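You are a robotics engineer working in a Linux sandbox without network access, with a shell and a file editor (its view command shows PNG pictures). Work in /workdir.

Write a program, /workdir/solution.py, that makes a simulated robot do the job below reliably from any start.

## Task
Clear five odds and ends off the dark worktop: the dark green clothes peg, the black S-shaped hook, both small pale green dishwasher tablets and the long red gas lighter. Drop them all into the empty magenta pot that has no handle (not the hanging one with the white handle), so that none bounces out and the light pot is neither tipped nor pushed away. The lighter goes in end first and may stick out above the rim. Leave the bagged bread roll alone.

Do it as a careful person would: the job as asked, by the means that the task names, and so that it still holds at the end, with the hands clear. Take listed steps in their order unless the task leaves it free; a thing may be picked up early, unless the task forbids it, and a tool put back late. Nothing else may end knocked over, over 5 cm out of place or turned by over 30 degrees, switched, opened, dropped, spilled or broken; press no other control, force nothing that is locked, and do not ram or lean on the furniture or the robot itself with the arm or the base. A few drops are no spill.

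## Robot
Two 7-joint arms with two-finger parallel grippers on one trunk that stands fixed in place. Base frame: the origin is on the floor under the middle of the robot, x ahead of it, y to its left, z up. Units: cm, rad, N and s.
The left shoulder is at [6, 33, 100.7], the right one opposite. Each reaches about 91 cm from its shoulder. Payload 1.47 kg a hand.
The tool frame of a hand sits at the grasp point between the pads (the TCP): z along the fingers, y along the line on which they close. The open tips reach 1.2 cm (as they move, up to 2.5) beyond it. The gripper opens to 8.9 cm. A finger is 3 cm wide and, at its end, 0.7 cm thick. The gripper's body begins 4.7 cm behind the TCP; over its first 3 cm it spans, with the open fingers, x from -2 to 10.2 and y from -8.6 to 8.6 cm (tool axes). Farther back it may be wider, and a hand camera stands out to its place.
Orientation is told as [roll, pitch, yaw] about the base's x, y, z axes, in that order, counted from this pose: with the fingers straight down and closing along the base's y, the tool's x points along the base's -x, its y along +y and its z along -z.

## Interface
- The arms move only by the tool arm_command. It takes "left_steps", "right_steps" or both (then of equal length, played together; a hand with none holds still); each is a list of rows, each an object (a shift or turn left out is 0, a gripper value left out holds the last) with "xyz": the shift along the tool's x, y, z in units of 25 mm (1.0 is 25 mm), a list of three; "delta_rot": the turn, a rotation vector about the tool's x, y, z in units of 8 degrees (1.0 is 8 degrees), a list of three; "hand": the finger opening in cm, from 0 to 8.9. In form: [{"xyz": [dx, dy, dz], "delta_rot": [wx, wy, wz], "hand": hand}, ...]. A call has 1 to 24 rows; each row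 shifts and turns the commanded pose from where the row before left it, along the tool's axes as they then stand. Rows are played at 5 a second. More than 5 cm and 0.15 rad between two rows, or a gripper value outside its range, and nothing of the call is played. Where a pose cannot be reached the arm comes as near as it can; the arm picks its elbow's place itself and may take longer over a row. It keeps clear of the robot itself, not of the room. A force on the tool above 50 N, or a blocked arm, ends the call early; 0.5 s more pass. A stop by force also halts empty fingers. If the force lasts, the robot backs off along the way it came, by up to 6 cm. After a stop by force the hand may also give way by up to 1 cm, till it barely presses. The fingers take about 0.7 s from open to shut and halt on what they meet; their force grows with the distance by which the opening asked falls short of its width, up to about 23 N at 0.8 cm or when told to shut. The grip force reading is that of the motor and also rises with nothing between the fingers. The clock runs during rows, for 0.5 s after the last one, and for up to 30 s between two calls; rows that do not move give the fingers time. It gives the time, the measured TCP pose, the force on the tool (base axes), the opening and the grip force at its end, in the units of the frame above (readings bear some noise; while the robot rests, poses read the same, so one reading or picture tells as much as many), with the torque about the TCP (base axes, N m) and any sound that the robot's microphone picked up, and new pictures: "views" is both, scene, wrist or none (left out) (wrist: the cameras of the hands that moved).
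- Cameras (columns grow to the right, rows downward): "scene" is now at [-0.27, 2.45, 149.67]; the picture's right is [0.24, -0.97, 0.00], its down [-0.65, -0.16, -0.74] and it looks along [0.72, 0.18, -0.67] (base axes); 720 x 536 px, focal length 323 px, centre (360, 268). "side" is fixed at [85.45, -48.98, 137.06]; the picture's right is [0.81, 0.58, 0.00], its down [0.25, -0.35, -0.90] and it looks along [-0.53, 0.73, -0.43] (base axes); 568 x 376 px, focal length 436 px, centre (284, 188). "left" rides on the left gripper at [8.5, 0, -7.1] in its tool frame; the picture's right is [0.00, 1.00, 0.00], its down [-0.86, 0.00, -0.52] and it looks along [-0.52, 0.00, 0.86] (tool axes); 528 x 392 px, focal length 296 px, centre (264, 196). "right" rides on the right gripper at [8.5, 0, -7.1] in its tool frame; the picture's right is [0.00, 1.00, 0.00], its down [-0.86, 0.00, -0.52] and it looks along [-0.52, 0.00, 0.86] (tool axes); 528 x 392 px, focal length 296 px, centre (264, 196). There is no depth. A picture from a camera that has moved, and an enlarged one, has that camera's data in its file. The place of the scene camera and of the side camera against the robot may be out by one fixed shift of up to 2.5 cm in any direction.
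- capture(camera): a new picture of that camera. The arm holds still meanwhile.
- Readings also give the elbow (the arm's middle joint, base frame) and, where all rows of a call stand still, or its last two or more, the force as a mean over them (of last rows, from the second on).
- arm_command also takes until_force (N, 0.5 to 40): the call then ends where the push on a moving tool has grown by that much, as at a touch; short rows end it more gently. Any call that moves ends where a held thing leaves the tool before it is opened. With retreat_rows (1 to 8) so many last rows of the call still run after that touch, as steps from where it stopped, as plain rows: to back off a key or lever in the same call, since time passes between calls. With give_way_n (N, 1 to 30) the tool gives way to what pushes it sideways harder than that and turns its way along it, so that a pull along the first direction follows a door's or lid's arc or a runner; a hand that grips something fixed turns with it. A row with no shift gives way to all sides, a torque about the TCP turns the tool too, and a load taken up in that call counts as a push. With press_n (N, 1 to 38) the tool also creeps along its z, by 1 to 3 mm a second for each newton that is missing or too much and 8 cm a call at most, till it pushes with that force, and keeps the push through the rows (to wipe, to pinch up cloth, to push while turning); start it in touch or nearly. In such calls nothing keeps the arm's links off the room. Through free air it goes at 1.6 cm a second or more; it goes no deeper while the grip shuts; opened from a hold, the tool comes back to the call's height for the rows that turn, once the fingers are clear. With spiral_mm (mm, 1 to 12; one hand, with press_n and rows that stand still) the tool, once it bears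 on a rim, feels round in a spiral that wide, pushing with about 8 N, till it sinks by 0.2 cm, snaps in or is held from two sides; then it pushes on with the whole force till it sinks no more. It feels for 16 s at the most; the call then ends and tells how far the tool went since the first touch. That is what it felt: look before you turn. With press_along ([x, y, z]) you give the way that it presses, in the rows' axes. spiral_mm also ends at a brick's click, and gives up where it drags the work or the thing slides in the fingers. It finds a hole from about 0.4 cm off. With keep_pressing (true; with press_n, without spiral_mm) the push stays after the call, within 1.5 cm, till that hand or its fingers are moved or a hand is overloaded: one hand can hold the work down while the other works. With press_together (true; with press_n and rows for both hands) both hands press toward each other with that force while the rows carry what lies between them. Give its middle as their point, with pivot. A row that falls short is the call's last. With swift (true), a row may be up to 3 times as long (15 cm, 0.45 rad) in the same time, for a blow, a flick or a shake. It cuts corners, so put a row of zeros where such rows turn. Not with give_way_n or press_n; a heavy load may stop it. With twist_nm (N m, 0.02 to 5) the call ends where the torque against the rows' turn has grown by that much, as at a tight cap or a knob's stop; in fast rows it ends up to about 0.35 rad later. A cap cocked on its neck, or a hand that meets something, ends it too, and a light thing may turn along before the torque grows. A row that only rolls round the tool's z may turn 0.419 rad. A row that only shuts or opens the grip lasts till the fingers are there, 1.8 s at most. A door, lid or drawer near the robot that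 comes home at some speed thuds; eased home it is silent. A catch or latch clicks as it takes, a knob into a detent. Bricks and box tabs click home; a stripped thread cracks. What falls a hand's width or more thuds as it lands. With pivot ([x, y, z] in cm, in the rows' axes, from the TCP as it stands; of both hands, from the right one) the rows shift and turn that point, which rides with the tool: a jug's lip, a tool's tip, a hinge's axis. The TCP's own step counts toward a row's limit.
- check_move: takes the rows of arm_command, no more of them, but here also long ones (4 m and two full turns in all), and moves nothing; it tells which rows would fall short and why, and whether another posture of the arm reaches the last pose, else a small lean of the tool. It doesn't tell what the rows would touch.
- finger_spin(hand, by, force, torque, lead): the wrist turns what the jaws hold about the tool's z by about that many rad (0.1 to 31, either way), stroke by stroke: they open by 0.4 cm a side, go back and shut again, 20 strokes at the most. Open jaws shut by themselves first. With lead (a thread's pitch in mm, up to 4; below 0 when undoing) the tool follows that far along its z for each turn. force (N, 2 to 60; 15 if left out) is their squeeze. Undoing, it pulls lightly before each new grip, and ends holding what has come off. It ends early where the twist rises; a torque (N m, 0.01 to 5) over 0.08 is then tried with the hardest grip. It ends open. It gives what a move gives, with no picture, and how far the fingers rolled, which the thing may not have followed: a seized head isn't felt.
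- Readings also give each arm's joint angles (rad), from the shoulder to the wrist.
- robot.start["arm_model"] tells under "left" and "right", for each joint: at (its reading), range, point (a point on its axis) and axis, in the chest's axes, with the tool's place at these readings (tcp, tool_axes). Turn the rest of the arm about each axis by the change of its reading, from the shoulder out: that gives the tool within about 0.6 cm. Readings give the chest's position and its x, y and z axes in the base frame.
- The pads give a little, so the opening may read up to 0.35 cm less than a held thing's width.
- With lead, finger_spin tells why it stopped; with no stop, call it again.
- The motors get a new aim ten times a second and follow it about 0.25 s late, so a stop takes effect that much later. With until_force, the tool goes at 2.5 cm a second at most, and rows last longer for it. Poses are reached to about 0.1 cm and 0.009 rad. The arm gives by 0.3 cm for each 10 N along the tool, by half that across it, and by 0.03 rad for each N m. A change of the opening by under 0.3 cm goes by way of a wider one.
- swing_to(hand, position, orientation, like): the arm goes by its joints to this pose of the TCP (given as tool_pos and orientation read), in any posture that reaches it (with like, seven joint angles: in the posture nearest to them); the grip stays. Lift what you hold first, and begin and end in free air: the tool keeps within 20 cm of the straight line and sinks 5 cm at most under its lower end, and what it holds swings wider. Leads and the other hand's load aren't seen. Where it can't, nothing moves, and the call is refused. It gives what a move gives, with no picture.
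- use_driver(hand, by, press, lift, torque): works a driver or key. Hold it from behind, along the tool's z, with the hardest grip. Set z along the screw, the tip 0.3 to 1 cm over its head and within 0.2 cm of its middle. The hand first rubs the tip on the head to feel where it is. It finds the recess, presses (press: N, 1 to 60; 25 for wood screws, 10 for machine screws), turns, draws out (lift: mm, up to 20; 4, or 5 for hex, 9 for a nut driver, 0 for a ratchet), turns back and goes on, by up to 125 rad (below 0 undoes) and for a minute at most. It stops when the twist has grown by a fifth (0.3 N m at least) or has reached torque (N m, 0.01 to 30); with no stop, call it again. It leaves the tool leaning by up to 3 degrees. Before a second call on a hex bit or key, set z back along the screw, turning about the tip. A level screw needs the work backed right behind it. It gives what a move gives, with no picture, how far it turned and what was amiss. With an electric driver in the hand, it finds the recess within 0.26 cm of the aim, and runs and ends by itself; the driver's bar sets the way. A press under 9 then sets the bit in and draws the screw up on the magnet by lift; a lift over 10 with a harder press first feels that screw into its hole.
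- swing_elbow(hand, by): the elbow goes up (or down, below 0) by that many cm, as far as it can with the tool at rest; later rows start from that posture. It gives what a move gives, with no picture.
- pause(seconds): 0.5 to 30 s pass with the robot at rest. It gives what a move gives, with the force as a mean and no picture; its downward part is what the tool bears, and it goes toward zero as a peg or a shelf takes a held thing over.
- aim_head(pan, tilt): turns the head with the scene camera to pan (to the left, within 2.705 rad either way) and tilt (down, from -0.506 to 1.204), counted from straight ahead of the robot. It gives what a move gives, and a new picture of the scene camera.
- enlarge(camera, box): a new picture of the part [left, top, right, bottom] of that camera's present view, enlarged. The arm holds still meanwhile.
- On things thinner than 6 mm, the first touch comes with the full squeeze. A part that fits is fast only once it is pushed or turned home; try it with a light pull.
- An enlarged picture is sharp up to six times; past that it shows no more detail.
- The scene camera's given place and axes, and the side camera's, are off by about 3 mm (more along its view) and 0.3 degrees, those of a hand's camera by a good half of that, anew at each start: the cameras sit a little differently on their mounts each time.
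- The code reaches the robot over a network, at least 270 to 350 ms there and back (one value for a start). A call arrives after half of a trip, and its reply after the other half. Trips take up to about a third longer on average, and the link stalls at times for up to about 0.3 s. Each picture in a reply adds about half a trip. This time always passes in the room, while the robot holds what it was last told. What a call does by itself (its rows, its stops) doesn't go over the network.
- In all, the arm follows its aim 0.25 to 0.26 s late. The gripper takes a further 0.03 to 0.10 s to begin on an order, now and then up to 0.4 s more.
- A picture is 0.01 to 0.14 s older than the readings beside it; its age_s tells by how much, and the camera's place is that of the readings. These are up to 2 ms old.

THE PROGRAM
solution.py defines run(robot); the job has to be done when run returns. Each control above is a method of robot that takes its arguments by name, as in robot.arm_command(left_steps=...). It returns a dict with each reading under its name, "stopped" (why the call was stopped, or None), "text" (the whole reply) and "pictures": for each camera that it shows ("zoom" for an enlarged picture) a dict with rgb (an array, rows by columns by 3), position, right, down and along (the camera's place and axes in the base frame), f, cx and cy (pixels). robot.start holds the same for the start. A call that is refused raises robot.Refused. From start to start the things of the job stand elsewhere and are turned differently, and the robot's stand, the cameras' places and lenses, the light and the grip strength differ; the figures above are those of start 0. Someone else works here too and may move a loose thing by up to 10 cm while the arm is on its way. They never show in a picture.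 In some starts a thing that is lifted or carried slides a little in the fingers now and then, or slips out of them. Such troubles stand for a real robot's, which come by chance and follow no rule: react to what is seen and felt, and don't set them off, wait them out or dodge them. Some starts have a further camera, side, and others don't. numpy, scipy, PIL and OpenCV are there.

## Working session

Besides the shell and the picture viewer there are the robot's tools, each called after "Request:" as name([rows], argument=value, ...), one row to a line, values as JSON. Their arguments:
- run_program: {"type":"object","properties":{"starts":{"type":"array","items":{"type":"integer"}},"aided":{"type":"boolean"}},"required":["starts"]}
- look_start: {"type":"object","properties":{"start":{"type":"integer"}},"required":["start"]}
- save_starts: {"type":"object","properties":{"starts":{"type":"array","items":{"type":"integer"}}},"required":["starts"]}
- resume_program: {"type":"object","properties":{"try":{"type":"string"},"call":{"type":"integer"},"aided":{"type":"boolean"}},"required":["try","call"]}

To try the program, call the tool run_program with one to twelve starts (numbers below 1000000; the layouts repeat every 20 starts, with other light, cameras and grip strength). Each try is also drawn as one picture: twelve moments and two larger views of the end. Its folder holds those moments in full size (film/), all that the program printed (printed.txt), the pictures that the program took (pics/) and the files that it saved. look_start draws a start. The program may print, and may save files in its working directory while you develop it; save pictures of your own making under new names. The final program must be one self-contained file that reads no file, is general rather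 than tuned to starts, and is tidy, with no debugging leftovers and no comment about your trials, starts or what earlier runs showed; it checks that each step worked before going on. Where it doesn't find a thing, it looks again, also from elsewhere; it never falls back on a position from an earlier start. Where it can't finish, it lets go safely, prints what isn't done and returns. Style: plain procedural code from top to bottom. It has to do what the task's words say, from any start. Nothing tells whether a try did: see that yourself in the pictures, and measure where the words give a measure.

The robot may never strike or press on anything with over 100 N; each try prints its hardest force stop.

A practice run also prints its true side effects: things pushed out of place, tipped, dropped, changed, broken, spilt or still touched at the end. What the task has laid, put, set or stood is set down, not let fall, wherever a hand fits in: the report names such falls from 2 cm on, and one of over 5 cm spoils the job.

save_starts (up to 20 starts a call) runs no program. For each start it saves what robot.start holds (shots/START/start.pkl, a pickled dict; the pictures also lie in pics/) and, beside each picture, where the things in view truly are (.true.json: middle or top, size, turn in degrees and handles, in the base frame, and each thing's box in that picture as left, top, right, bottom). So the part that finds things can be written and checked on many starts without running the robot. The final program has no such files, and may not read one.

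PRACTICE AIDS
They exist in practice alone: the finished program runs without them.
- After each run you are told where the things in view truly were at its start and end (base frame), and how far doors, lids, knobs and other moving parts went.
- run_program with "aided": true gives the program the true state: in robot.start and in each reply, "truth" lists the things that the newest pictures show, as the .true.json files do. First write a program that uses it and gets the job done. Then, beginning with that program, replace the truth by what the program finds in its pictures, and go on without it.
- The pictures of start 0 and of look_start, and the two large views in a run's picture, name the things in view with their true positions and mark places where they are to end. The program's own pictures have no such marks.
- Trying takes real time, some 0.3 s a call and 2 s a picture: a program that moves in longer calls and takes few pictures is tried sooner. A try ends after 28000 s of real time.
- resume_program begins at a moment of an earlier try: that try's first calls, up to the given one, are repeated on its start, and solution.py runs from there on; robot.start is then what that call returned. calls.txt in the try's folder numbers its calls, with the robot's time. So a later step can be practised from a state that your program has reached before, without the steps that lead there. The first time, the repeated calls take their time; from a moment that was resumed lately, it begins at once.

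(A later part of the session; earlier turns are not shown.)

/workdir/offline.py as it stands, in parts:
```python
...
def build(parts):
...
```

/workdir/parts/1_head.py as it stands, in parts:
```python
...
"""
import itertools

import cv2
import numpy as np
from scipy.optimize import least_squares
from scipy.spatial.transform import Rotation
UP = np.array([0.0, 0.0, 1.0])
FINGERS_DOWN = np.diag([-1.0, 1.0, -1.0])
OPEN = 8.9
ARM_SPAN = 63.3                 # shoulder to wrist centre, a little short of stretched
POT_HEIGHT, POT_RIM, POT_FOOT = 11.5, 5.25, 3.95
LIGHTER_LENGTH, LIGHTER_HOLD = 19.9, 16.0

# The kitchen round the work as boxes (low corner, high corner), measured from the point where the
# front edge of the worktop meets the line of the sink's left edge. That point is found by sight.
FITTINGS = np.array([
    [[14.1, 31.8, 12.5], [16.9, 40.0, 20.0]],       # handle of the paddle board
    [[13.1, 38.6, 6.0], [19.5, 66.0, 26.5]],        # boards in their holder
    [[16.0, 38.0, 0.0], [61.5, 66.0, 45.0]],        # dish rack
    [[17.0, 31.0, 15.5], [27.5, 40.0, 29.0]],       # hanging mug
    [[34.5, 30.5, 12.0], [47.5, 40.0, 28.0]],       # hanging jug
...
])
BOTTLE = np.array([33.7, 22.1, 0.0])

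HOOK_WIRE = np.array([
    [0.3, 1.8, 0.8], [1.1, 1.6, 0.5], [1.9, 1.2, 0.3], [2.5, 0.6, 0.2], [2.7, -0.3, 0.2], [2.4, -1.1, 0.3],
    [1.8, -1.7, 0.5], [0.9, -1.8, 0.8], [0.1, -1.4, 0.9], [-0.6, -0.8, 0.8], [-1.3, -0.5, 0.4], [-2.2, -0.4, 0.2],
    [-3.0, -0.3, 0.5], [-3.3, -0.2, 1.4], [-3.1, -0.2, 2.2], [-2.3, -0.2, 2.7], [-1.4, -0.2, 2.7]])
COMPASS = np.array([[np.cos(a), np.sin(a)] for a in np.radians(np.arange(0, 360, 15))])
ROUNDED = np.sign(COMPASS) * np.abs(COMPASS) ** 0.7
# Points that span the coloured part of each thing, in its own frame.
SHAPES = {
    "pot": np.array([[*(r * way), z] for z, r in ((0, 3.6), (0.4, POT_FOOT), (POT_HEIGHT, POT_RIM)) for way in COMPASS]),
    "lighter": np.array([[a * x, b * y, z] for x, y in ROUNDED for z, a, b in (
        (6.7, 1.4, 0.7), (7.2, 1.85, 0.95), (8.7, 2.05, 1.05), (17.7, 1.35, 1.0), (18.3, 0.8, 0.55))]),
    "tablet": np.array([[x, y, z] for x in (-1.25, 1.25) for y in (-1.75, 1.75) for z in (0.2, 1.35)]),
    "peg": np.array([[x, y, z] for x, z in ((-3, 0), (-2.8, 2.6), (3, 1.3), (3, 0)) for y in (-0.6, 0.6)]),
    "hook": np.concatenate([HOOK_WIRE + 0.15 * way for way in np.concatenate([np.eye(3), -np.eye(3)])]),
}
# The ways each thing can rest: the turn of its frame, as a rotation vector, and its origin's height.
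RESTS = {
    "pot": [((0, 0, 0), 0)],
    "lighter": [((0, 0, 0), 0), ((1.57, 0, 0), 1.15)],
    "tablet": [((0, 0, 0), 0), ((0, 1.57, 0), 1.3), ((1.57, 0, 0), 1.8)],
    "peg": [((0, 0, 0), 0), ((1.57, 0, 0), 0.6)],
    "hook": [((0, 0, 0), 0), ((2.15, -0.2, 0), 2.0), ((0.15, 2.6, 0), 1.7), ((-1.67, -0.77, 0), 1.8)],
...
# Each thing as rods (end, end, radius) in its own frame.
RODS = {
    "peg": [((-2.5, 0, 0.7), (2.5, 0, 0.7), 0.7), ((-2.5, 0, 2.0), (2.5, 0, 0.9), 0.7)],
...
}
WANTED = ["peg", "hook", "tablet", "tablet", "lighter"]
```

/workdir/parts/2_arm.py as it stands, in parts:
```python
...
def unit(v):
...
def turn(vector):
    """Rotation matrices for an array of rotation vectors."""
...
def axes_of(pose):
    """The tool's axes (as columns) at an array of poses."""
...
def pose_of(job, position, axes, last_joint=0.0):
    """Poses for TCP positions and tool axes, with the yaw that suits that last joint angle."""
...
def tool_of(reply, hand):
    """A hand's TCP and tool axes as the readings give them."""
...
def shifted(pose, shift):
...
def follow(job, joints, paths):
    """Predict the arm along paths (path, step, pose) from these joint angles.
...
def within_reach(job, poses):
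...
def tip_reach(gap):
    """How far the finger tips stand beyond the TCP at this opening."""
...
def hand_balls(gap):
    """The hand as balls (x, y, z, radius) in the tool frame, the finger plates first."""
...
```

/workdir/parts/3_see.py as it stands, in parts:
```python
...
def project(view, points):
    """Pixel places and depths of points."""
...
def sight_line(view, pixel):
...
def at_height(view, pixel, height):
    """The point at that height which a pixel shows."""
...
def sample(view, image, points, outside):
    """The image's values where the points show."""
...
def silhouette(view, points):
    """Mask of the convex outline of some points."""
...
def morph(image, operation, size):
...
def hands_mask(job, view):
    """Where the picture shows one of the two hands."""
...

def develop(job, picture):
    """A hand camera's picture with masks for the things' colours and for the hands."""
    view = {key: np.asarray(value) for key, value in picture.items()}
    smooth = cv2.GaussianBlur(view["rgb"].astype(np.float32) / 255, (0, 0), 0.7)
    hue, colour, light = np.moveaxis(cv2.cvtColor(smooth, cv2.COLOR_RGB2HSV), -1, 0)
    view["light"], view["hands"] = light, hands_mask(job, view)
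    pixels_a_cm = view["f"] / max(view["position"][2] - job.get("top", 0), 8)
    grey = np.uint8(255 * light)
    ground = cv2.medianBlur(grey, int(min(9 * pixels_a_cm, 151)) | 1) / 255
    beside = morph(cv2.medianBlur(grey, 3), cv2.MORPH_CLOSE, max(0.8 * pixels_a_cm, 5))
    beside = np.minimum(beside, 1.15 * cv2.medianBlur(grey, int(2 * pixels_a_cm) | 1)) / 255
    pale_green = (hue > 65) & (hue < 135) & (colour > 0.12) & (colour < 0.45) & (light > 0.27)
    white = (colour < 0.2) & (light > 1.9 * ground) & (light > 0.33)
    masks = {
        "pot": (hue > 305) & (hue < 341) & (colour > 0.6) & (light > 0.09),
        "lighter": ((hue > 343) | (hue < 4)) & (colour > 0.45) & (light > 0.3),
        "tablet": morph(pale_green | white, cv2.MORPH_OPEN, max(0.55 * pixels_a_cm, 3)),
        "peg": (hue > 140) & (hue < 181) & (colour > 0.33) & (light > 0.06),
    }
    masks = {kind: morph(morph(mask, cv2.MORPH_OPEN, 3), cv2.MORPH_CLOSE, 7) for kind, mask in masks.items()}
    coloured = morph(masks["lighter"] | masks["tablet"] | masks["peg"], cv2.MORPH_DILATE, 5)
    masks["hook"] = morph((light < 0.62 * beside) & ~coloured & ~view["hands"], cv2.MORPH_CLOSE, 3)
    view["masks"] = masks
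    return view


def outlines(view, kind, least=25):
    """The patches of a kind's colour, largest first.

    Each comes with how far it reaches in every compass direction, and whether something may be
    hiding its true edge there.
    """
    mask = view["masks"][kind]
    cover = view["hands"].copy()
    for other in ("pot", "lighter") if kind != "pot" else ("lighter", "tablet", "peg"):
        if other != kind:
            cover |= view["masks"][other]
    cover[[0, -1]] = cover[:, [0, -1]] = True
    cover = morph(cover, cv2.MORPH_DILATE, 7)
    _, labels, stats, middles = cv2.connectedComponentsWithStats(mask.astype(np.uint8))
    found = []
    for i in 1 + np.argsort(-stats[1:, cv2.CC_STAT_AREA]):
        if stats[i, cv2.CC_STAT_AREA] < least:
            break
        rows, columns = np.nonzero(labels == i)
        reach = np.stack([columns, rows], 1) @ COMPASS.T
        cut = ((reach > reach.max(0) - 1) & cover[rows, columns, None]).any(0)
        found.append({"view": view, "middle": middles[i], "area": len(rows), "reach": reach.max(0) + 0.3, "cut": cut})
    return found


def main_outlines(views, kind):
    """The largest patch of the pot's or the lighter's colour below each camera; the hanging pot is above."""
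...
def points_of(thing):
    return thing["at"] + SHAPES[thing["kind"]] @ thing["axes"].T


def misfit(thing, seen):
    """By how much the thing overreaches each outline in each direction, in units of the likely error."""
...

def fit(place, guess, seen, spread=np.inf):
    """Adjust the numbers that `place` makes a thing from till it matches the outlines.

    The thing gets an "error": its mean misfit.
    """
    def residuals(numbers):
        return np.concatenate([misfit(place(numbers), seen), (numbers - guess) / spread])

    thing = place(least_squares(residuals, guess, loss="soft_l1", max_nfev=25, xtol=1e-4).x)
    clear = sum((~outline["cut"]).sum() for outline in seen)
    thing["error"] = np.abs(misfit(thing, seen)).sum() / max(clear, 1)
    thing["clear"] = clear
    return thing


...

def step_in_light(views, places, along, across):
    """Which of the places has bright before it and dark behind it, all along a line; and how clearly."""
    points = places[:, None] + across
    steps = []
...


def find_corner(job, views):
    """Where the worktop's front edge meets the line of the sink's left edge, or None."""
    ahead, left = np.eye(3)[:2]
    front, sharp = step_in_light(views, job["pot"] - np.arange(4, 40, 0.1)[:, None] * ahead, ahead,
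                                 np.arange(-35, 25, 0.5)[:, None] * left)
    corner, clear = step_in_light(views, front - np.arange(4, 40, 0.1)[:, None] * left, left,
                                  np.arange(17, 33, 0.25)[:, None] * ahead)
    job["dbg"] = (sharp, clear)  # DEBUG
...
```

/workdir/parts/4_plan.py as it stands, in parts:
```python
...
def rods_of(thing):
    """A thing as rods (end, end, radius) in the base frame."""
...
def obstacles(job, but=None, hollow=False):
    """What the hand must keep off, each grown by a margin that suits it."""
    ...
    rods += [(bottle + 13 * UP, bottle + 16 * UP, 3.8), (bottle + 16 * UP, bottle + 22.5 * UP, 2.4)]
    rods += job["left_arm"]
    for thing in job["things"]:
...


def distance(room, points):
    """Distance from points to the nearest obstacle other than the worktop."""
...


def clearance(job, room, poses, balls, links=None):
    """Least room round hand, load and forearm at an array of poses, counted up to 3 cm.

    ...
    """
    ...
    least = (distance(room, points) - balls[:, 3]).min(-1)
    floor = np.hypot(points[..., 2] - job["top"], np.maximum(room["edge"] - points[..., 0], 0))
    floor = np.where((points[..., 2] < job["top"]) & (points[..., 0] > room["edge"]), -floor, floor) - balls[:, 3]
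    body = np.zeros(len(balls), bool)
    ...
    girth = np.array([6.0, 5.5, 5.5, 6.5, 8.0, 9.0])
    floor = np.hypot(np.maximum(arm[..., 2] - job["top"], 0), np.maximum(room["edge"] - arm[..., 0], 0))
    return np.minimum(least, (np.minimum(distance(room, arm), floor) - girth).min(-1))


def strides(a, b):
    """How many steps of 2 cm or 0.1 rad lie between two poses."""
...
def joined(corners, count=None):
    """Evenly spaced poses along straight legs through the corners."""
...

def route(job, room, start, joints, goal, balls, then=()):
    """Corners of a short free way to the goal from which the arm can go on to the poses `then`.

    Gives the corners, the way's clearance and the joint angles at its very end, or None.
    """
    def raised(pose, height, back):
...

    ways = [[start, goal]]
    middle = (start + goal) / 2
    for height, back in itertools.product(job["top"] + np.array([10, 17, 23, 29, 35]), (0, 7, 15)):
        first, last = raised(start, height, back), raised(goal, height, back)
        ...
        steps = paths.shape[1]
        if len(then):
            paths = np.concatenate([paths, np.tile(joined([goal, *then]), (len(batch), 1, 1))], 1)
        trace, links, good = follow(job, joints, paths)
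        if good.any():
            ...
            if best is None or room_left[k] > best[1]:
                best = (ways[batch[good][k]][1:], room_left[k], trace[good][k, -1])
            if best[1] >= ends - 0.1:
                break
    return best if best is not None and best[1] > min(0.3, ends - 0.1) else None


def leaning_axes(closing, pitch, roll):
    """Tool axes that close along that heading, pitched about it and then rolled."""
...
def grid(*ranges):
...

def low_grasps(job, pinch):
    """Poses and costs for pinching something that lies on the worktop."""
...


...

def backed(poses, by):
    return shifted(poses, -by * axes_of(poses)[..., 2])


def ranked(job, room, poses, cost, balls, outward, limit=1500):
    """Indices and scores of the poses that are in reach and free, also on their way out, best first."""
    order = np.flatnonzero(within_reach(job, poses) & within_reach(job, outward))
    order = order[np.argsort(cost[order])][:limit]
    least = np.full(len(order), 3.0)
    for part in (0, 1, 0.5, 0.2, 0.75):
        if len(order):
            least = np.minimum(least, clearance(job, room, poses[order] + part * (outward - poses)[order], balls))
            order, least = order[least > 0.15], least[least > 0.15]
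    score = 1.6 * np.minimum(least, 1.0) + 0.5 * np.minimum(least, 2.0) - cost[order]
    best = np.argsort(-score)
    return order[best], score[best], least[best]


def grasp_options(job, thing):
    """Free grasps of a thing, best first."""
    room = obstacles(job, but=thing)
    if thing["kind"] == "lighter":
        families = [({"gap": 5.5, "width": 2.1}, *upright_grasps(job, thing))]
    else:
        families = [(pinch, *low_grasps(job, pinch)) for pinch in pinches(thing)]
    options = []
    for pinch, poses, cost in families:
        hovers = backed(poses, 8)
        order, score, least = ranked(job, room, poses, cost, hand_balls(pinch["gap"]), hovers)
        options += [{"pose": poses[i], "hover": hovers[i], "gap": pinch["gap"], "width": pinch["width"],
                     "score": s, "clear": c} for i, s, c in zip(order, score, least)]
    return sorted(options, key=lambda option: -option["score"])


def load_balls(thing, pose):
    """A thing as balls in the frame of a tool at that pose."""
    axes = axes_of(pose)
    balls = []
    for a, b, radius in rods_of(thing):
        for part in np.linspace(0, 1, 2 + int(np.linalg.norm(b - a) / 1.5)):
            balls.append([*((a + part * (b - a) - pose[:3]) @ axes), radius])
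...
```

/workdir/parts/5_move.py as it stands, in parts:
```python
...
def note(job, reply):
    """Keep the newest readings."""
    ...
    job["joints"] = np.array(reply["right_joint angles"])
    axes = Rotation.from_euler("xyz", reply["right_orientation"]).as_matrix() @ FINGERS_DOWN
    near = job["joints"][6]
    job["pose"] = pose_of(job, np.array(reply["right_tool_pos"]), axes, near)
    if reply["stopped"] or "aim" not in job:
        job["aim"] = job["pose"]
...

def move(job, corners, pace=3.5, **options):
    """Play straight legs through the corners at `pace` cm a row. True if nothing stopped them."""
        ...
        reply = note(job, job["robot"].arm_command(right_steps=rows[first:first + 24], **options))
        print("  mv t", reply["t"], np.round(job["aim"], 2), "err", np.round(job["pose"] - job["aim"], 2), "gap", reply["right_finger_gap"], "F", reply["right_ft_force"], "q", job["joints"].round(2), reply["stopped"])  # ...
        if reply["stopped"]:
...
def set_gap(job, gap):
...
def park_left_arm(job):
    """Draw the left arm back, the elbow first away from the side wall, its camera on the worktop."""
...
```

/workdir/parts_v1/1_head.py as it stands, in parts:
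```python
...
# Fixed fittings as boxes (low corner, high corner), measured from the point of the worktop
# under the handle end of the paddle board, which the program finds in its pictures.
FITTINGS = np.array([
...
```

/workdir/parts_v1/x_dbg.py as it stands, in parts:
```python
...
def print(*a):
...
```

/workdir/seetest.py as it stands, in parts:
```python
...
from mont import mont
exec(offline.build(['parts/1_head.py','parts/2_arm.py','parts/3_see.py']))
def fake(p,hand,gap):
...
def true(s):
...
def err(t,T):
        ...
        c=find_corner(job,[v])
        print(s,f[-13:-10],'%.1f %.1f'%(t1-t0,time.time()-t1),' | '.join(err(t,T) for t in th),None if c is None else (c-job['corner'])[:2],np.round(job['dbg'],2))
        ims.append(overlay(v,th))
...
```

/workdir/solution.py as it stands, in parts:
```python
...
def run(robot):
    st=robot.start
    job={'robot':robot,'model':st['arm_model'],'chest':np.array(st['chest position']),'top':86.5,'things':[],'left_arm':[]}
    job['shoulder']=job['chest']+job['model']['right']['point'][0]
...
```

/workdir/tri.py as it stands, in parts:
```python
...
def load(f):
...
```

View /tmp/a.png

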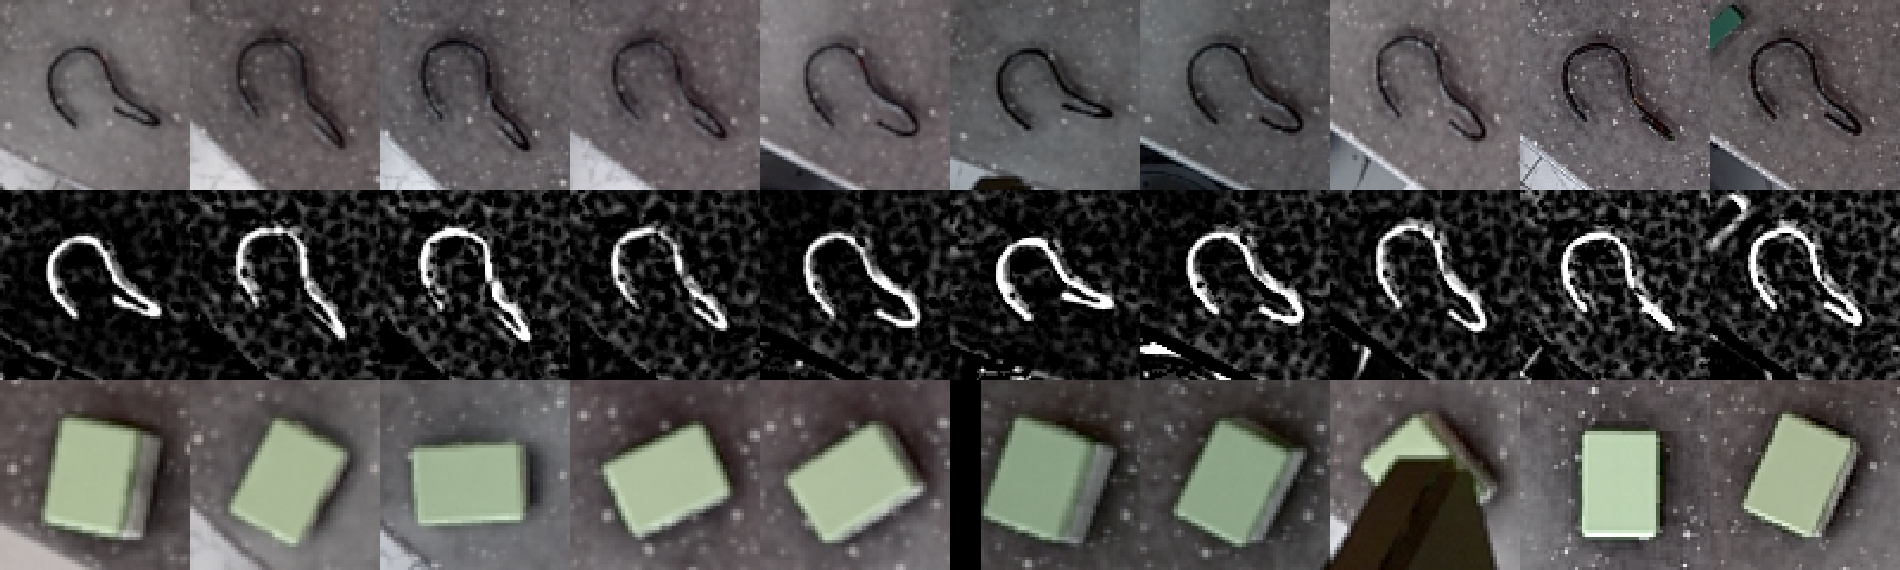

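```bash
cd /workdir && cat > calib.py <<'EOF'
from seetest import *
D={'pot':[],'lighter':[],'peg':[],'tablet':[]}
def add(p,hand,T,gap=8.9,kinds=D):
    job={'top':86.5,'reply':fake(p,hand,gap)};v=develop(job,p)
    for k,x,y in T:
        if k not in kinds or (hand=='left' and k in('peg','tablet')): continue
        t={'kind':k,'at':np.array([x[0],x[1],86.5]),'axes':turn(np.radians(y)*UP)}
        c=project(v,points_of(t))[0].mean(0)
        o=[o for o in outlines(v,k,60)];o=[q for q in o if np.linalg.norm(q['middle']-c)<(10 if k in('peg','tablet') else 60)][:1]
        if o and o[0]['cut'].mean()<.6:
            q=dict(o[0]);q['view']={a:v[a] for a in('position','right','down','along','f','cx','cy')};D[k].append((t,q))
for d in sorted(glob.glob('runs/009*')):
    T=true(int(d.split('start')[-1]))
    for f in glob.glob(d+'/pics/*.png'):
        if 'left' in f or 'right' in f: add(load(f),'left' if 'left' in f else 'right',T)
import re
for d in sorted(glob.glob('runs/008*')):
    T=true(int(d.split('start')[-1]));fs=sorted(glob.glob(d+'/pics/*_right.png'))
    for f in fs[1:6]: add(load(f),'right',T,3.4 if f>fs[2] else 8.9,('pot','lighter','tablet')+(('peg',) if f<=fs[4] else ()))
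    for f in fs[-7:-3]:
        p=load(f);c=[x for k,x,y in T if k=='lighter'][0]
        r=fake(p,'right',5.5);off=np.linalg.norm(r['right_tool_pos']-[c[0],c[1],102.5])
        print(f[-25:],round(off,1))
pickle.dump(D,open('/tmp/calib.pkl','wb'))
def shape(k,a):
    if k=='pot': return np.array([[*(r*w),z] for z,r in((0,a[0]),(.4,a[1]),(a[3],a[2])) for w in COMPASS])
    if k=='lighter': return np.array([[A*x,B*y,z] for x,y in ROUNDED for z,A,B in a.reshape(-1,3)])
    if k=='peg': return np.array([[x,y,z] for x,z in((-a[0],a[5]),(-a[1],a[2]),(a[6],a[3]),(a[6],a[5])) for y in(-a[4],a[4])])
    return np.array([[x,y,z] for x in(-a[0],a[0]) for y in(-a[1],a[1]) for z in(a[2],1.4)])
A0={'pot':[3.6,3.95,5.25,11.5],'lighter':[6.7,1.4,.7,7.2,1.85,.95,8.7,2.05,1.05,17.7,1.35,1,18.3,.8,.55],'peg':[3,2.8,2.6,1.3,.6,0,3],'tablet':[1.25,1.75,.9]}
for k in D:
    a0=np.array(A0[k],float)
    def res(a):
        SHAPES[k]=shape(k,a);R=[]
        for t,q in D[k]:
            r=misfit(t,[q]);M=COMPASS*(~q['cut'])[:,None]
            sh=np.linalg.solve(M.T@M+1.5*np.eye(2),M.T@r);R.append(r-M@sh)
        return np.concatenate(R+[(a-a0)/.15])
    e0=np.abs(res(a0)).mean();r=least_squares(res,a0,loss='soft_l1',f_scale=.5);print(k,len(D[k]),e0,np.abs(r.fun).mean(),r.x.round(2))
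EOF
python3 calib.py | tail -4
```

```text
pot 70 0.5572939271514991 0.450130239649925 [ 3.46  3.97  5.27 11.71]
lighter 56 0.5910524459765291 0.3667047741796046 [ 6.79  1.37  1.07  7.01  1.74  1.11  8.72  2.15  1.09 17.44  1.09  1.04 17.98  0.59  0.54]
peg 51 0.6736563364457481 0.26773615251482263 [2.76 2.79 2.65 1.31 0.43 0.2  2.97]
tablet 112 0.3086066538619863 0.2937179114457157 [1.24 1.74 0.65]
```

```bash
cd /workdir && python3 - <<'EOF'
import re,numpy as np
s=open('parts/1_head.py').read()
i=s.index('FITTINGS = ');j=s.index('BOTTLE =')
def sh(m):
    v=eval(m.group(1));return '[[%s, %s, %s], [%s, %s, %s]],'%(round(v[0][0]-1.8,1),v[0][1],v[0][2],round(v[1][0]-1.8,1),v[1][1],v[1][2])
blk=re.sub(r'(\[\[[^#\n]*\]\]),',sh,s[i:j])
blk='\n'.join((l.split('#')[0].rstrip().ljust(52)+'#'+l.split('#')[1]) if '#' in l else l for l in blk.split('\n'))
s=s[:i]+blk+s[j:]
s=s.replace('BOTTLE = np.array([33.7, 22.1, 0.0])','BOTTLE = np.array([31.9, 22.2, 0.0])')
i=s.index('SHAPES = {');j=s.index('# The ways each')
s=s[:i]+'''SHAPES = {
    "pot": np.array([[*(r * way), z] for z, r in ((0, 3.5), (0.4, POT_FOOT), (11.6, POT_RIM)) for way in COMPASS]),
    "lighter": np.array([[a * x, b * y, z] for x, y in ROUNDED for z, a, b in (
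        (6.8, 1.4, 1.0), (7.1, 1.75, 1.08), (8.7, 2.12, 1.08), (17.5, 1.15, 1.04), (18.1, 0.6, 0.55))]),
    "tablet": np.array([[x, y, z] for x in (-1.25, 1.25) for y in (-1.75, 1.75) for z in (0.05, 1.4)]),
    "peg": np.array([[x, y, z] for x, z in ((-2.8, 0.2), (-2.8, 2.65), (2.95, 1.3), (2.95, 0.2)) for y in (-0.48, 0.48)]),
    "hook": np.concatenate([HOOK_WIRE, (HOOK_WIRE[1:] + HOOK_WIRE[:-1]) / 2]),
}
'''+s[j:]
s=s.replace('''WANTED = [''','''# Where a lying thing may be pinched, in its own frame: place, closing line, width, leeway along the pads.
PINCHES = {
    "peg": [((0, 0, 0.7), (0, 1, 0), 1.2, 1.2), ((1.2, 0, 0.8), (0.11, 0, 1), 1.9, 0.4)],
    "tablet": [((0, 0, 0.7), (1, 0, 0), 2.6, 0.7), ((0, 0, 0.7), (0, 1, 0), 3.6, 0.4), ((0, 0, 0.7), (0, 0, 1), 1.4, 0.4)],
    "lighter": [((0, 0, 15.5), (1, 0, 0), 3.0, 0.6), ((0, 0, 7.8), (1, 0, 0), 4.1, 0.2)],
}
WANTED = [''')
s=s.replace('LIGHTER_LENGTH, LIGHTER_HOLD = 19.9, 16.0','LIGHTER_LENGTH, LIGHTER_HOLD = 19.9, 16.0\nPOT_FLOOR = np.stack(np.meshgrid(*[np.arange(-4.5, 4.55, 0.15)] * 2, [0.3], indexing="ij"), -1)[:, :, 0]')
open('parts/1_head.py','w').write(s)

s=open('parts/3_see.py').read()
i=s.index('def develop');j=s.index('def outlines')
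s=s[:i]+'''def develop(job, picture):
    """A hand camera's picture with masks for the things' colours, for thin dark lines and for the hands."""
    view = {key: np.asarray(value) for key, value in picture.items()}
    smooth = cv2.GaussianBlur(view["rgb"].astype(np.float32) / 255, (0, 0), 0.7)
    hue, colour, light = np.moveaxis(cv2.cvtColor(smooth, cv2.COLOR_RGB2HSV), -1, 0)
    view["light"], view["hands"] = light, hands_mask(job, view)
    view["magenta"] = (hue > 305) & (hue < 341) & (colour > 0.6) & (light > 0.09)
    scale = view["f"] * max(-view["along"][2], 0.7) / max(view["position"][2] - job["corner"][2], 10)
    grey = np.uint8(255 * light)
    ground = cv2.medianBlur(grey, int(min(9 * scale, 151)) | 1) / 255
    pale_green = (hue > 65) & (hue < 135) & (colour > 0.12) & (colour < 0.45) & (light > 0.25)
    white = (colour < 0.2) & (light > 1.9 * ground) & (light > 0.33) & worktop_mask(job, view)
    masks = {
        "pot": view["magenta"],
        "lighter": ((hue > 343) | (hue < 4)) & (colour > 0.45) & (light > 0.3),
        "tablet": morph(pale_green | white, cv2.MORPH_OPEN, max(0.55 * scale, 3)),
        "peg": (hue > 140) & (hue < 181) & (colour > 0.33) & (light > 0.06),
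    }
    view["masks"] = {kind: morph(morph(mask, cv2.MORPH_OPEN, 3), cv2.MORPH_CLOSE, 7) for kind, mask in masks.items()}
    coloured = morph(np.any(list(view["masks"].values()), 0), cv2.MORPH_DILATE, 5)
    beside = np.minimum(morph(grey, cv2.MORPH_CLOSE, max(0.85 * scale, 7)), 1.1 * cv2.medianBlur(grey, int(2 * scale) | 1))
    darkness = np.clip((beside - grey) / (beside + 5), 0, 0.4) * ~(coloured | view["hands"])
    view["darkness"], view["scale"] = cv2.GaussianBlur(darkness, (0, 0), 0.08 * scale), scale
    return view


'''+s[j:]
s=s.replace('''def develop''','''def worktop_mask(job, view):
    """Where the picture shows the stretch of worktop between the sink and the wall."""
    x, y = np.meshgrid(np.linspace(0.7, 44, 25), np.linspace(0.7, 46, 25))
    points = job["corner"] + np.stack([x.ravel(), y.ravel(), 0 * x.ravel()], 1)
    return silhouette(view, points[project(view, points)[1] >= 0.5])


def develop''').replace('[project(view, points)[1] >= 0.5]','')
s=s.replace('''    return thing["at"] + SHAPES[thing["kind"]] @ thing["axes"].T
''','''    """The thing's points in the base frame; of a tablet only the upper part is bright."""
    points = thing["at"] + SHAPES[thing["kind"]] @ thing["axes"].T
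    if thing["kind"] == "tablet":
        points[:, 2] = np.maximum(points[:, 2], points[:, 2].max() - 0.7)
    return points
''')
i=s.index('def fit(place');j=s.index('def step_in_light')
s=s[:i]+'''def error_of(thing, seen):
    """The mean misfit along the edges that are in clear view."""
    return np.abs(misfit(thing, seen)).sum() / max(sum((~outline["cut"]).sum() for outline in seen), 1)


def fit(place, guess, spread, seen):
    """Adjust the numbers that `place` makes a thing from, within their likely spread, to match the outlines."""
    def residuals(numbers):
        return np.concatenate([misfit(place(numbers), seen), (numbers - guess) / spread])

    thing = place(least_squares(residuals, guess, loss="soft_l1", max_nfev=25, xtol=1e-4).x)
    return {**thing, "error": error_of(thing, seen), "seen": seen}


def resting(job, kind, rest, numbers):
    """A thing in one of its ways of resting on the worktop, at x, y and yaw."""
    tilt, height = RESTS[kind][rest]
    return {"kind": kind, "rest": rest, "at": np.array([*numbers[:2], job["corner"][2] + height]),
            "axes": turn(numbers[2] * UP) @ turn(tilt)}


def placings(job, kind, rest, view, pixel, count):
    """The x, y and yaw, for so many yaws, that bring a resting thing's middle to that pixel."""
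    middle = points_of(resting(job, kind, rest, np.zeros(3))).mean(0)
    spot = at_height(view, pixel, middle[2])
    return [np.array([*(spot - turn(yaw * UP) @ middle)[:2], yaw]) for yaw in np.arange(count) * 2 * np.pi / count]


def fit_resting(job, kind, seen):
    """The resting thing that best matches these outlines."""
    fits = []
    for rest in range(len(RESTS[kind])):
        place = partial(resting, job, kind, rest)
        guesses = placings(job, kind, rest, seen[0]["view"], seen[0]["middle"], 1 if kind == "pot" else 18)
        guesses.sort(key=lambda guess: error_of(place(guess), seen))
        fits += [fit(place, guess, np.array([30, 30, 3]), seen) for guess in guesses[:3]]
    return min(fits, key=lambda thing: thing["error"] + 0.3 * (thing["rest"] > 0))


def fit_loose(thing, seen, slack, sway):
    """The thing shifted and turned about its middle, by about so much at most, to match the outlines."""
    middle = points_of(thing).mean(0)

    def place(numbers):
        spin = turn(numbers[3:])
        return {**thing, "at": middle + numbers[:3] + spin @ (thing["at"] - middle), "axes": spin @ thing["axes"]}

    return fit(place, np.zeros(6), np.repeat([slack, sway], 3), seen)


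def on_worktop(job, point):
    x, y = (point - job["corner"])[:2]
    return -1 < x < 44 and (-1.5 < y < (46 if x < 13 else 38) or x < 8 and -40 < y < 0)


def in_sight(job, view, point, but=None):
    """Whether nothing known stands between the camera and the point."""
    line = point + np.linspace(0, 0.9, 60)[:, None] * (view["position"] - point)
    tall = [thing for thing in job["things"] if thing["kind"] == "lighter" and thing is not but]
    room = obstacles({**job, "things": tall, "left_arm": []}, margin=-0.3)
    return not sample(view, view["hands"], point, True) and distance(room, line).min() > 0


def find_hook(job, view):
    """The hook where its wire best follows thin dark lines on the worktop, in a list of one or none."""
    def darkness(pixels):
        return map_coordinates(view["darkness"], [pixels[..., 1], pixels[..., 0]], order=1)

    def wire(rest, numbers):
        return project(view, points_of(resting(job, "hook", rest, numbers)))[0]

    crowd = cv2.GaussianBlur(np.float32(view["darkness"] > 0.2), (0, 0), 1.5 * view["scale"]) * worktop_mask(job, view)
    peaks = np.argwhere((crowd > 0.03) & (crowd == cv2.dilate(crowd, np.ones((31, 31)))))[:, ::-1]
    peaks = [peak for peak in peaks if in_sight(job, view, at_height(view, peak, job["corner"][2] + 1))]
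    shifts = np.stack(grid(*[np.linspace(-1.8, 1.8, 17) * view["scale"]] * 2), 1)
    fits = []
    for peak in sorted(peaks, key=lambda peak: -crowd[peak[1], peak[0]])[:4]:
        for rest in range(len(RESTS["hook"])):
            wires = np.array([wire(rest, guess) for guess in placings(job, "hook", rest, view, peak, 48)])
            scores = darkness(wires[:, None] + shifts[:, None]).mean(-1)
            yaw, shift = np.unravel_index(scores.argmax(), scores.shape)
            guess = placings(job, "hook", rest, view, peak + shifts[shift], 48)[yaw]
            numbers = least_squares(lambda numbers: 0.5 - darkness(wire(rest, numbers)), guess, x_scale=[1, 1, 0.4], max_nfev=20).x
            pixels = wire(rest, numbers)
            length = np.linalg.norm(np.diff(pixels[:len(HOOK_WIRE)], axis=0), axis=1).sum()
            if (darkness(pixels) > 0.16).mean() > 0.8:
                fits.append(((darkness(pixels) - 0.12).mean() * length, {**resting(job, "hook", rest, numbers), "error": 1-(darkness(pixels) > 0.16).mean(), "dark": darkness(pixels).mean()}))
    return [max(fits, key=lambda pair: pair[0])[1]] if fits else []


def find_solids(job, view, kind):
    """The pegs or tablets that a view shows on the worktop, the best matches first."""
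    found = []
    for outline in outlines(view, kind):
        spot = at_height(view, outline["middle"], job["corner"][2] + 1)
        area = outline["area"] * (project(view, spot)[1] / view["f"]) ** 2
        if 3 < area < 24 and outline["cut"].mean() < 0.4 and on_worktop(job, spot) and in_sight(job, view, spot):
            found.append(fit_resting(job, kind, [outline]))
    return sorted([thing for thing in found if thing["error"] < 1.1], key=lambda thing: thing["error"])


def bare_floor(job, view):
    """How far each point of the pot's floor is from the wall and from what lies on it, as seen from above."""
    bright = np.percentile(view["light"][view["masks"]["pot"]], 50)
    bare = sample(view, view["magenta"] & (view["light"] > 0.4 * bright), job["pot"]["at"] + POT_FLOOR, False)
    return 0.15 * distance_transform_edt(bare & (np.linalg.norm(POT_FLOOR, axis=-1) < POT_FOOT - 0.1))


'''+s[j:]
s=s.replace('job["pot"] - np.arange','job["pot"]["at"] - np.arange').replace('np.arange(17, 33, 0.25)','np.arange(15, 31, 0.25)')
open('parts/3_see.py','w').write(s)
s=open('parts/1_head.py').read()
s=s.replace('import itertools\n','import itertools\nfrom functools import partial\n').replace('from scipy.optimize','from scipy.ndimage import distance_transform_edt, map_coordinates\nfrom scipy.optimize')
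open('parts/1_head.py','w').write(s)

s=open('parts/4_plan.py').read()
i=s.index('RODS = {');j=s.index('def distance')
s=s[:i]+'''def obstacles(job, but=None, hollow=False, margin=0.4):
    """What the hand must keep off."""
    bottle, broad = job["corner"] + BOTTLE, np.array([2.0, -1.7, 0])
    rods = [(bottle + s * broad + 2 * UP, bottle + s * broad + 13 * UP, 3.2 + margin) for s in (-1, 0, 1)]
    rods += [(bottle + 13 * UP, bottle + 16 * UP, 3.4 + margin), (bottle + 16 * UP, bottle + 22.5 * UP, 2 + margin)]
    rods += job["left_arm"]
    for thing in job["things"]:
        if thing is not but:
            rods += [(a, b, r + (margin + 0.1 if thing["kind"] == "lighter" else -0.3)) for a, b, r in rods_of(thing)]
    return {"boxes": FITTINGS + job["corner"] + np.array([[-margin], [margin]]), "rods": rods, "hollow": hollow,
            "pot": job["pot"]["at"], "edge": job["corner"][0] - 2, "top": job["corner"][2]}


'''+s[j:]
s=s.replace('job["top"], np.maximum(room["edge"] - points','room["top"], np.maximum(room["edge"] - points').replace('< job["top"]) &','< room["top"]) &').replace('arm[..., 2] - job["top"]','arm[..., 2] - room["top"]').replace('product(job["top"]','product(room["top"]')
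i=s.index('def low_grasps')
s=s[:i]+'''def backed(poses, by):
    return shifted(poses, -by * axes_of(poses)[..., 2])


def ranked(job, room, poses, hovers, cost, balls, least_room=0.15):
    """The poses that are in reach and free, also on the way from their hovers, best first."""
    away = strides(job["aim"], hovers)
    cost = cost + 0.008 * away - 0.3 * np.exp(-away / 2)
    order = np.flatnonzero(within_reach(job, poses) & within_reach(job, hovers))
    order = order[np.argsort(cost[order])][:1500]
    least = np.full(len(order), 3.0)
    for part in (0, 1, 0.5, 0.2, 0.75):
        if len(order):
            least = np.minimum(least, clearance(job, room, poses[order] + part * (hovers - poses)[order], balls))
            order, least = order[least > least_room], least[least > least_room]
    score = 1.6 * np.minimum(least, 1.0) + 0.5 * np.minimum(least, 2.0) - cost[order]
    return [{"pose": poses[order[k]], "hover": hovers[order[k]], "score": score[k], "clear": least[k]} for k in np.argsort(-score)]


def reachable(job, options, load=np.zeros((0, 4))):
    """The best option to whose hover a way leads, with that way, or None."""
    tried = []
    for option in options:
        if len(tried) < 14 and all(strides(option["hover"], hover) > 1.5 for hover in tried):
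            tried.append(option["hover"])
            balls = np.concatenate([hand_balls(option.get("gap", job["reply"]["right_finger_gap"])), load])
            way = route(job, obstacles(job), option["hover"], balls, [option["pose"], option["hover"]])
            if way is not None:
                return {**option, "way": way}
    return None


def view_options(job, spot):
    """Poses whose camera looks down on that spot of the worktop, best first."""
    out = spot - job["shoulder"]
    swerve, slant, height = grid(np.radians([-60, -30, 0, 30, 60]), [0, 0.15, 0.3], [31, 35.5, 40])
    axes = leaning_axes(np.arctan2(out[1], out[0]) - np.pi / 2 + swerve, 0.54 + slant, 0 * slant)
    camera = spot - (height / np.cos(slant))[:, None] * (axes @ [-0.515, 0, 0.857])
    poses = pose_of(job, camera - axes @ [8.5, 0, -7.1], axes)
    cost = 0.6 * np.abs(swerve) + 6 * slant + 0.1 * np.abs(height - 35.5)
    return ranked(job, obstacles(job), poses, poses, cost, hand_balls(OPEN), least_room=1.5)


def pinches(thing):
    """The ways to pinch a lying thing: place, heading of the closing line, width and leeway."""
    if thing["kind"] == "hook":
        points = points_of(thing)
        across = unit(np.cross(UP, thing["axes"][:, 0]))
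        ends = points[[(points @ across).argmin(), (points @ across).argmax()]]
        ways = [(ends.mean(0), across, np.ptp(points @ across) + 0.3, 0.3)]
    else:
        ways = [(thing["at"] + thing["axes"] @ place, thing["axes"] @ line, width, leeway)
                for place, line, width, leeway in PINCHES[thing["kind"]]]
    return [(place, np.arctan2(line[1], line[0]), width, leeway) for place, line, width, leeway in ways if abs(line[2]) < 0.5]


def low_grasps(job, pinch, gap, skews):
    """Poses and costs that pinch something low, with the finger tips just off the worktop."""
    place, heading, width, leeway = pinch
    flip, skew, pitch, roll, slide = grid([0, np.pi], np.radians(skews), np.radians(np.arange(-63, 64, 7)),
                                          np.radians([-24, -16, -8, 0, 8, 16, 24]), [-leeway, 0, leeway])
    axes = leaning_axes(heading + flip + skew, pitch, roll)
    corners = np.array([(x, s * (g / 2 + 0.4), tip_reach(g)) for x in (-1.5, 1.5) for s in (-1, 1) for g in (width, gap)])
    height = 0.2 - (axes[:, 2] @ corners.T).min(1)
    x, z = grid(np.linspace(-1.4, 1.4, 15), tip_reach(width) - np.linspace(0.1, 2.9, 15))
    plate = np.stack([x, 0 * x, z], 1) @ axes.swapaxes(1, 2)
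    touching = plate[..., 2] + (height + np.abs(axes[:, 2, 1]) * width / 2)[:, None] < 1.4
    area = touching.sum(1) * 0.04
    middle = (plate * touching[..., None]).sum(1) / np.maximum(touching.sum(1), 1)[:, None]
    position = place + slide[:, None] * [-np.sin(heading), np.cos(heading), 0] - middle
    position[:, 2] = job["corner"][2] + height
    cost = 0.9 * np.abs(pitch) + 3.0 * np.abs(roll) + 1.5 * np.abs(skew) + 0.3 * np.abs(slide) + 0.8 * np.maximum(1.2 - area, 0)
    keep = area > 0.45
    return pose_of(job, position[keep], axes[keep]), cost[keep]


def upright_grasps(job, thing):
    """Poses and costs for taking the standing lighter near its top, well above the button."""
    closing, pitch = grid(np.radians(np.arange(0, 360, 10)), np.radians(np.r_[-65:-20:5, 25:70:5]))
    axes = leaning_axes(closing, pitch, 0 * pitch)
    position = thing["at"] + LIGHTER_HOLD * UP - 0.8 * axes[..., 2] * [1, 1, 0]
    broad = axes[..., 1] @ thing["axes"][:, 0]
    cost = 1.2 * np.abs(np.abs(pitch) - 0.75) + 0.8 * np.abs(broad) + 0.4 * (axes[:, 2, 0] < 0)
    return pose_of(job, position, axes), cost


def grasp_options(job, thing):
    """Free grasps of a thing, best first."""
    if thing["kind"] == "lighter" and thing["rest"] == 0:
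        families = [(5.5, 2.1, *upright_grasps(job, thing))]
    else:
        families = []
        for pinch in pinches(thing):
            spares = [(2.0, [-10, 0, 10], 0), (1.2, [0], 0.6)]
            spares += [(2.7, [-18, 18], 0), (3.5, [-30, 30], 0)] if thing["kind"] == "peg" else []
            for spare, skews, penalty in spares:
                poses, cost = low_grasps(job, pinch, pinch[2] + spare, skews)
                if thing["kind"] == "lighter":
                    end = unit(thing["at"] + 12 * thing["axes"][:, 2] - pinch[0])
                    upended = np.arccos(axes_of(poses)[..., 2] @ end)
                    poses, cost = poses[upended < 1.25], (cost + 2.5 * np.abs(upended - 0.75))[upended < 1.25]
                families.append((pinch[2] + spare, pinch[2], poses, cost + penalty + 0.1 * pinch[2]))
    options = []
    for gap, width, poses, cost in families:
        found = ranked(job, obstacles(job, but=thing), poses, backed(poses, 8), cost, hand_balls(gap))
        options += [{**option, "gap": gap, "width": width} for option in found]
    return sorted(options, key=lambda option: -option["score"])


def in_hand(job, thing):
    """A thing in the frame of the right tool."""
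    axes = axes_of(job["pose"])
    return {**thing, "at": (thing["at"] - job["pose"][:3]) @ axes, "axes": axes.T @ thing["axes"]}


def in_room(job, held):
    """A held thing in the base frame."""
    axes = axes_of(job["pose"])
    return {**held, "at": job["pose"][:3] + axes @ held["at"], "axes": axes @ held["axes"]}


def balls_of(thing):
    """A thing as balls (x, y, z, radius)."""
    return np.array([[*(a + part * (b - a)), radius] for a, b, radius in rods_of(thing)
                     for part in np.linspace(0, 1, 2 + int(np.linalg.norm(b - a) / 1.5))])


def drop_options(job, held, gap):
    """Poses that hold a small thing as deep in the mouth of the pot as the hand fits, best first."""
    closing, pitch, depth, beyond = grid(np.radians(np.arange(0, 360, 20)), np.radians(np.arange(-49, 50, 7)),
                                         [-3.6, -2.8, -2.0, -1.2, -0.4, 0.8], [0, 0.8])
    axes, load = leaning_axes(closing, pitch, 0 * pitch), balls_of(held)
    position = (job["pot"]["at"] + (POT_HEIGHT + depth)[:, None] * UP
                + beyond[:, None] * unit(axes[..., 2] * [1, 1, 0]) - axes @ load[:, :3].mean(0))
    poses = pose_of(job, position, axes)
    hovers = shifted(backed(poses, 2.5), (3.5 - depth)[:, None] * UP)
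    cost = 0.3 * depth + 0.3 * beyond + 0.8 * np.abs(pitch)
    return ranked(job, obstacles(job, hollow=True), poses, hovers, cost, np.concatenate([hand_balls(gap), load]))


def leading_end(held):
    """The end of the held lighter that is farther from the fingers, and the way from it along the lighter."""
    shaft = held["axes"][:, 2]
    if -held["at"] @ shaft > LIGHTER_LENGTH / 2:
        return held["at"], shaft
    return held["at"] + LIGHTER_LENGTH * shaft, -shaft


def stand_options(job, held, gap, spot):
    """Poses that stand the held lighter on that spot of the pot's floor, leaning close to the wall, best first."""
    end, shaft = leading_end(held)
    side = unit(np.cross([0, 1, 0], shaft))
    heading, toward, lean = grid(np.radians(np.arange(0, 360, 15)), np.radians(np.arange(0, 360, 30)),
                                 np.radians(np.arange(3, 24, 2)))
    leaning = turn(lean[:, None] * np.stack([-np.sin(toward), np.cos(toward), 0 * lean], 1))
    axes = leaning @ turn(heading[:, None] * UP) @ np.stack([side, np.cross(shaft, side), shaft])
    poses = pose_of(job, job["pot"]["at"] + spot - axes @ end, axes)
    hovers = shifted(poses, np.tile((POT_HEIGHT + 1.5) * UP, (len(poses), 1)))
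    room, load = obstacles(job, hollow=True), balls_of(held)
    upper = load[(load[:, :3] - end) @ shaft > 5]
    to_wall = (distance(room, poses[:, None, :3] + upper[:, :3] @ axes.swapaxes(1, 2)) - upper[:, 3]).min(1)
    inside = np.linalg.norm(spot[:2] + POT_HEIGHT * leaning[:, :2, 2], axis=1) < POT_RIM - 1
    keep = inside & (to_wall > 0.3)
    cost = 1.5 * to_wall + 2 * lean
    return ranked(job, room, poses[keep], hovers[keep], cost[keep], hand_balls(gap))


def standing_spots(job):
    """Spots of the pot's floor for the end of the lighter, the freest first."""
    out = np.linalg.norm(POT_FLOOR[..., :2], axis=-1)
    worth = np.where(out < 2.6, np.minimum(job["floor"], 1.3) + 0.05 * out, -1)
    spots = []
    for _ in range(5):
        spots.append(POT_FLOOR[np.unravel_index(worth.argmax(), worth.shape)])
        worth[np.linalg.norm(POT_FLOOR - spots[-1], axis=-1) < 1.5] = -1
    return spots
'''
s=s.replace('''def route(job, room, start, joints, goal, balls, then=()):
    """Corners of a short free way to the goal from which the arm can go on to the poses `then`.

    Gives the corners, the way's clearance and the joint angles at its very end, or None.
    """''','''def route(job, room, goal, balls, then):
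    """Corners of a short free way to the goal from which the arm can go on to the poses `then`, or None."""''')
s=s.replace('''    ways = [[start, goal]]
''','''    start = job["aim"]
    ways = [[start, goal]]
''').replace('''        if len(then):
            paths = np.concatenate([paths, np.tile(joined([goal, *then]), (len(batch), 1, 1))], 1)
        trace, links, good = follow(job, joints, paths)''','''        paths = np.concatenate([paths, np.tile(joined([goal, *then]), (len(batch), 1, 1))], 1)
        _, links, good = follow(job, job["joints"], paths)''').replace('room_left[k], trace[good][k, -1])','room_left[k])').replace('return best if best is not None','return best[0] if best is not None')
open('parts/4_plan.py','w').write(s)

s=open('parts/5_move.py').read()
s=s.replace('''    axes = Rotation.from_euler("xyz", reply["right_orientation"]).as_matrix() @ FINGERS_DOWN
    near = job["joints"][6]
    job["pose"] = pose_of(job, np.array(reply["right_tool_pos"]), axes, near)
''','''    job["pose"] = pose_of(job, *tool_of(reply, "right"), job["joints"][6])
''')
open('parts/5_move.py','w').write(s)
EOF
cat > parts/6_job.py <<'EOF'


# ---------------------------------------------------------------- keeping track

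def photograph(job):
    """New views from the right and the left hand camera."""
    views = [develop(job, job["robot"].capture(camera=hand)["pictures"][hand]) for hand in ("right", "left")]
    dump(job, views)  # DEBUG
    return views


def relocate(job, kind, old, seen):
    """The pot or the lighter fitted to new outlines, and to earlier ones too if it has stayed where it was."""
    if old is not None and "rest" in old and error_of(old, seen) < 3:
        pooled = fit_resting(job, kind, seen + old["seen"][:4])
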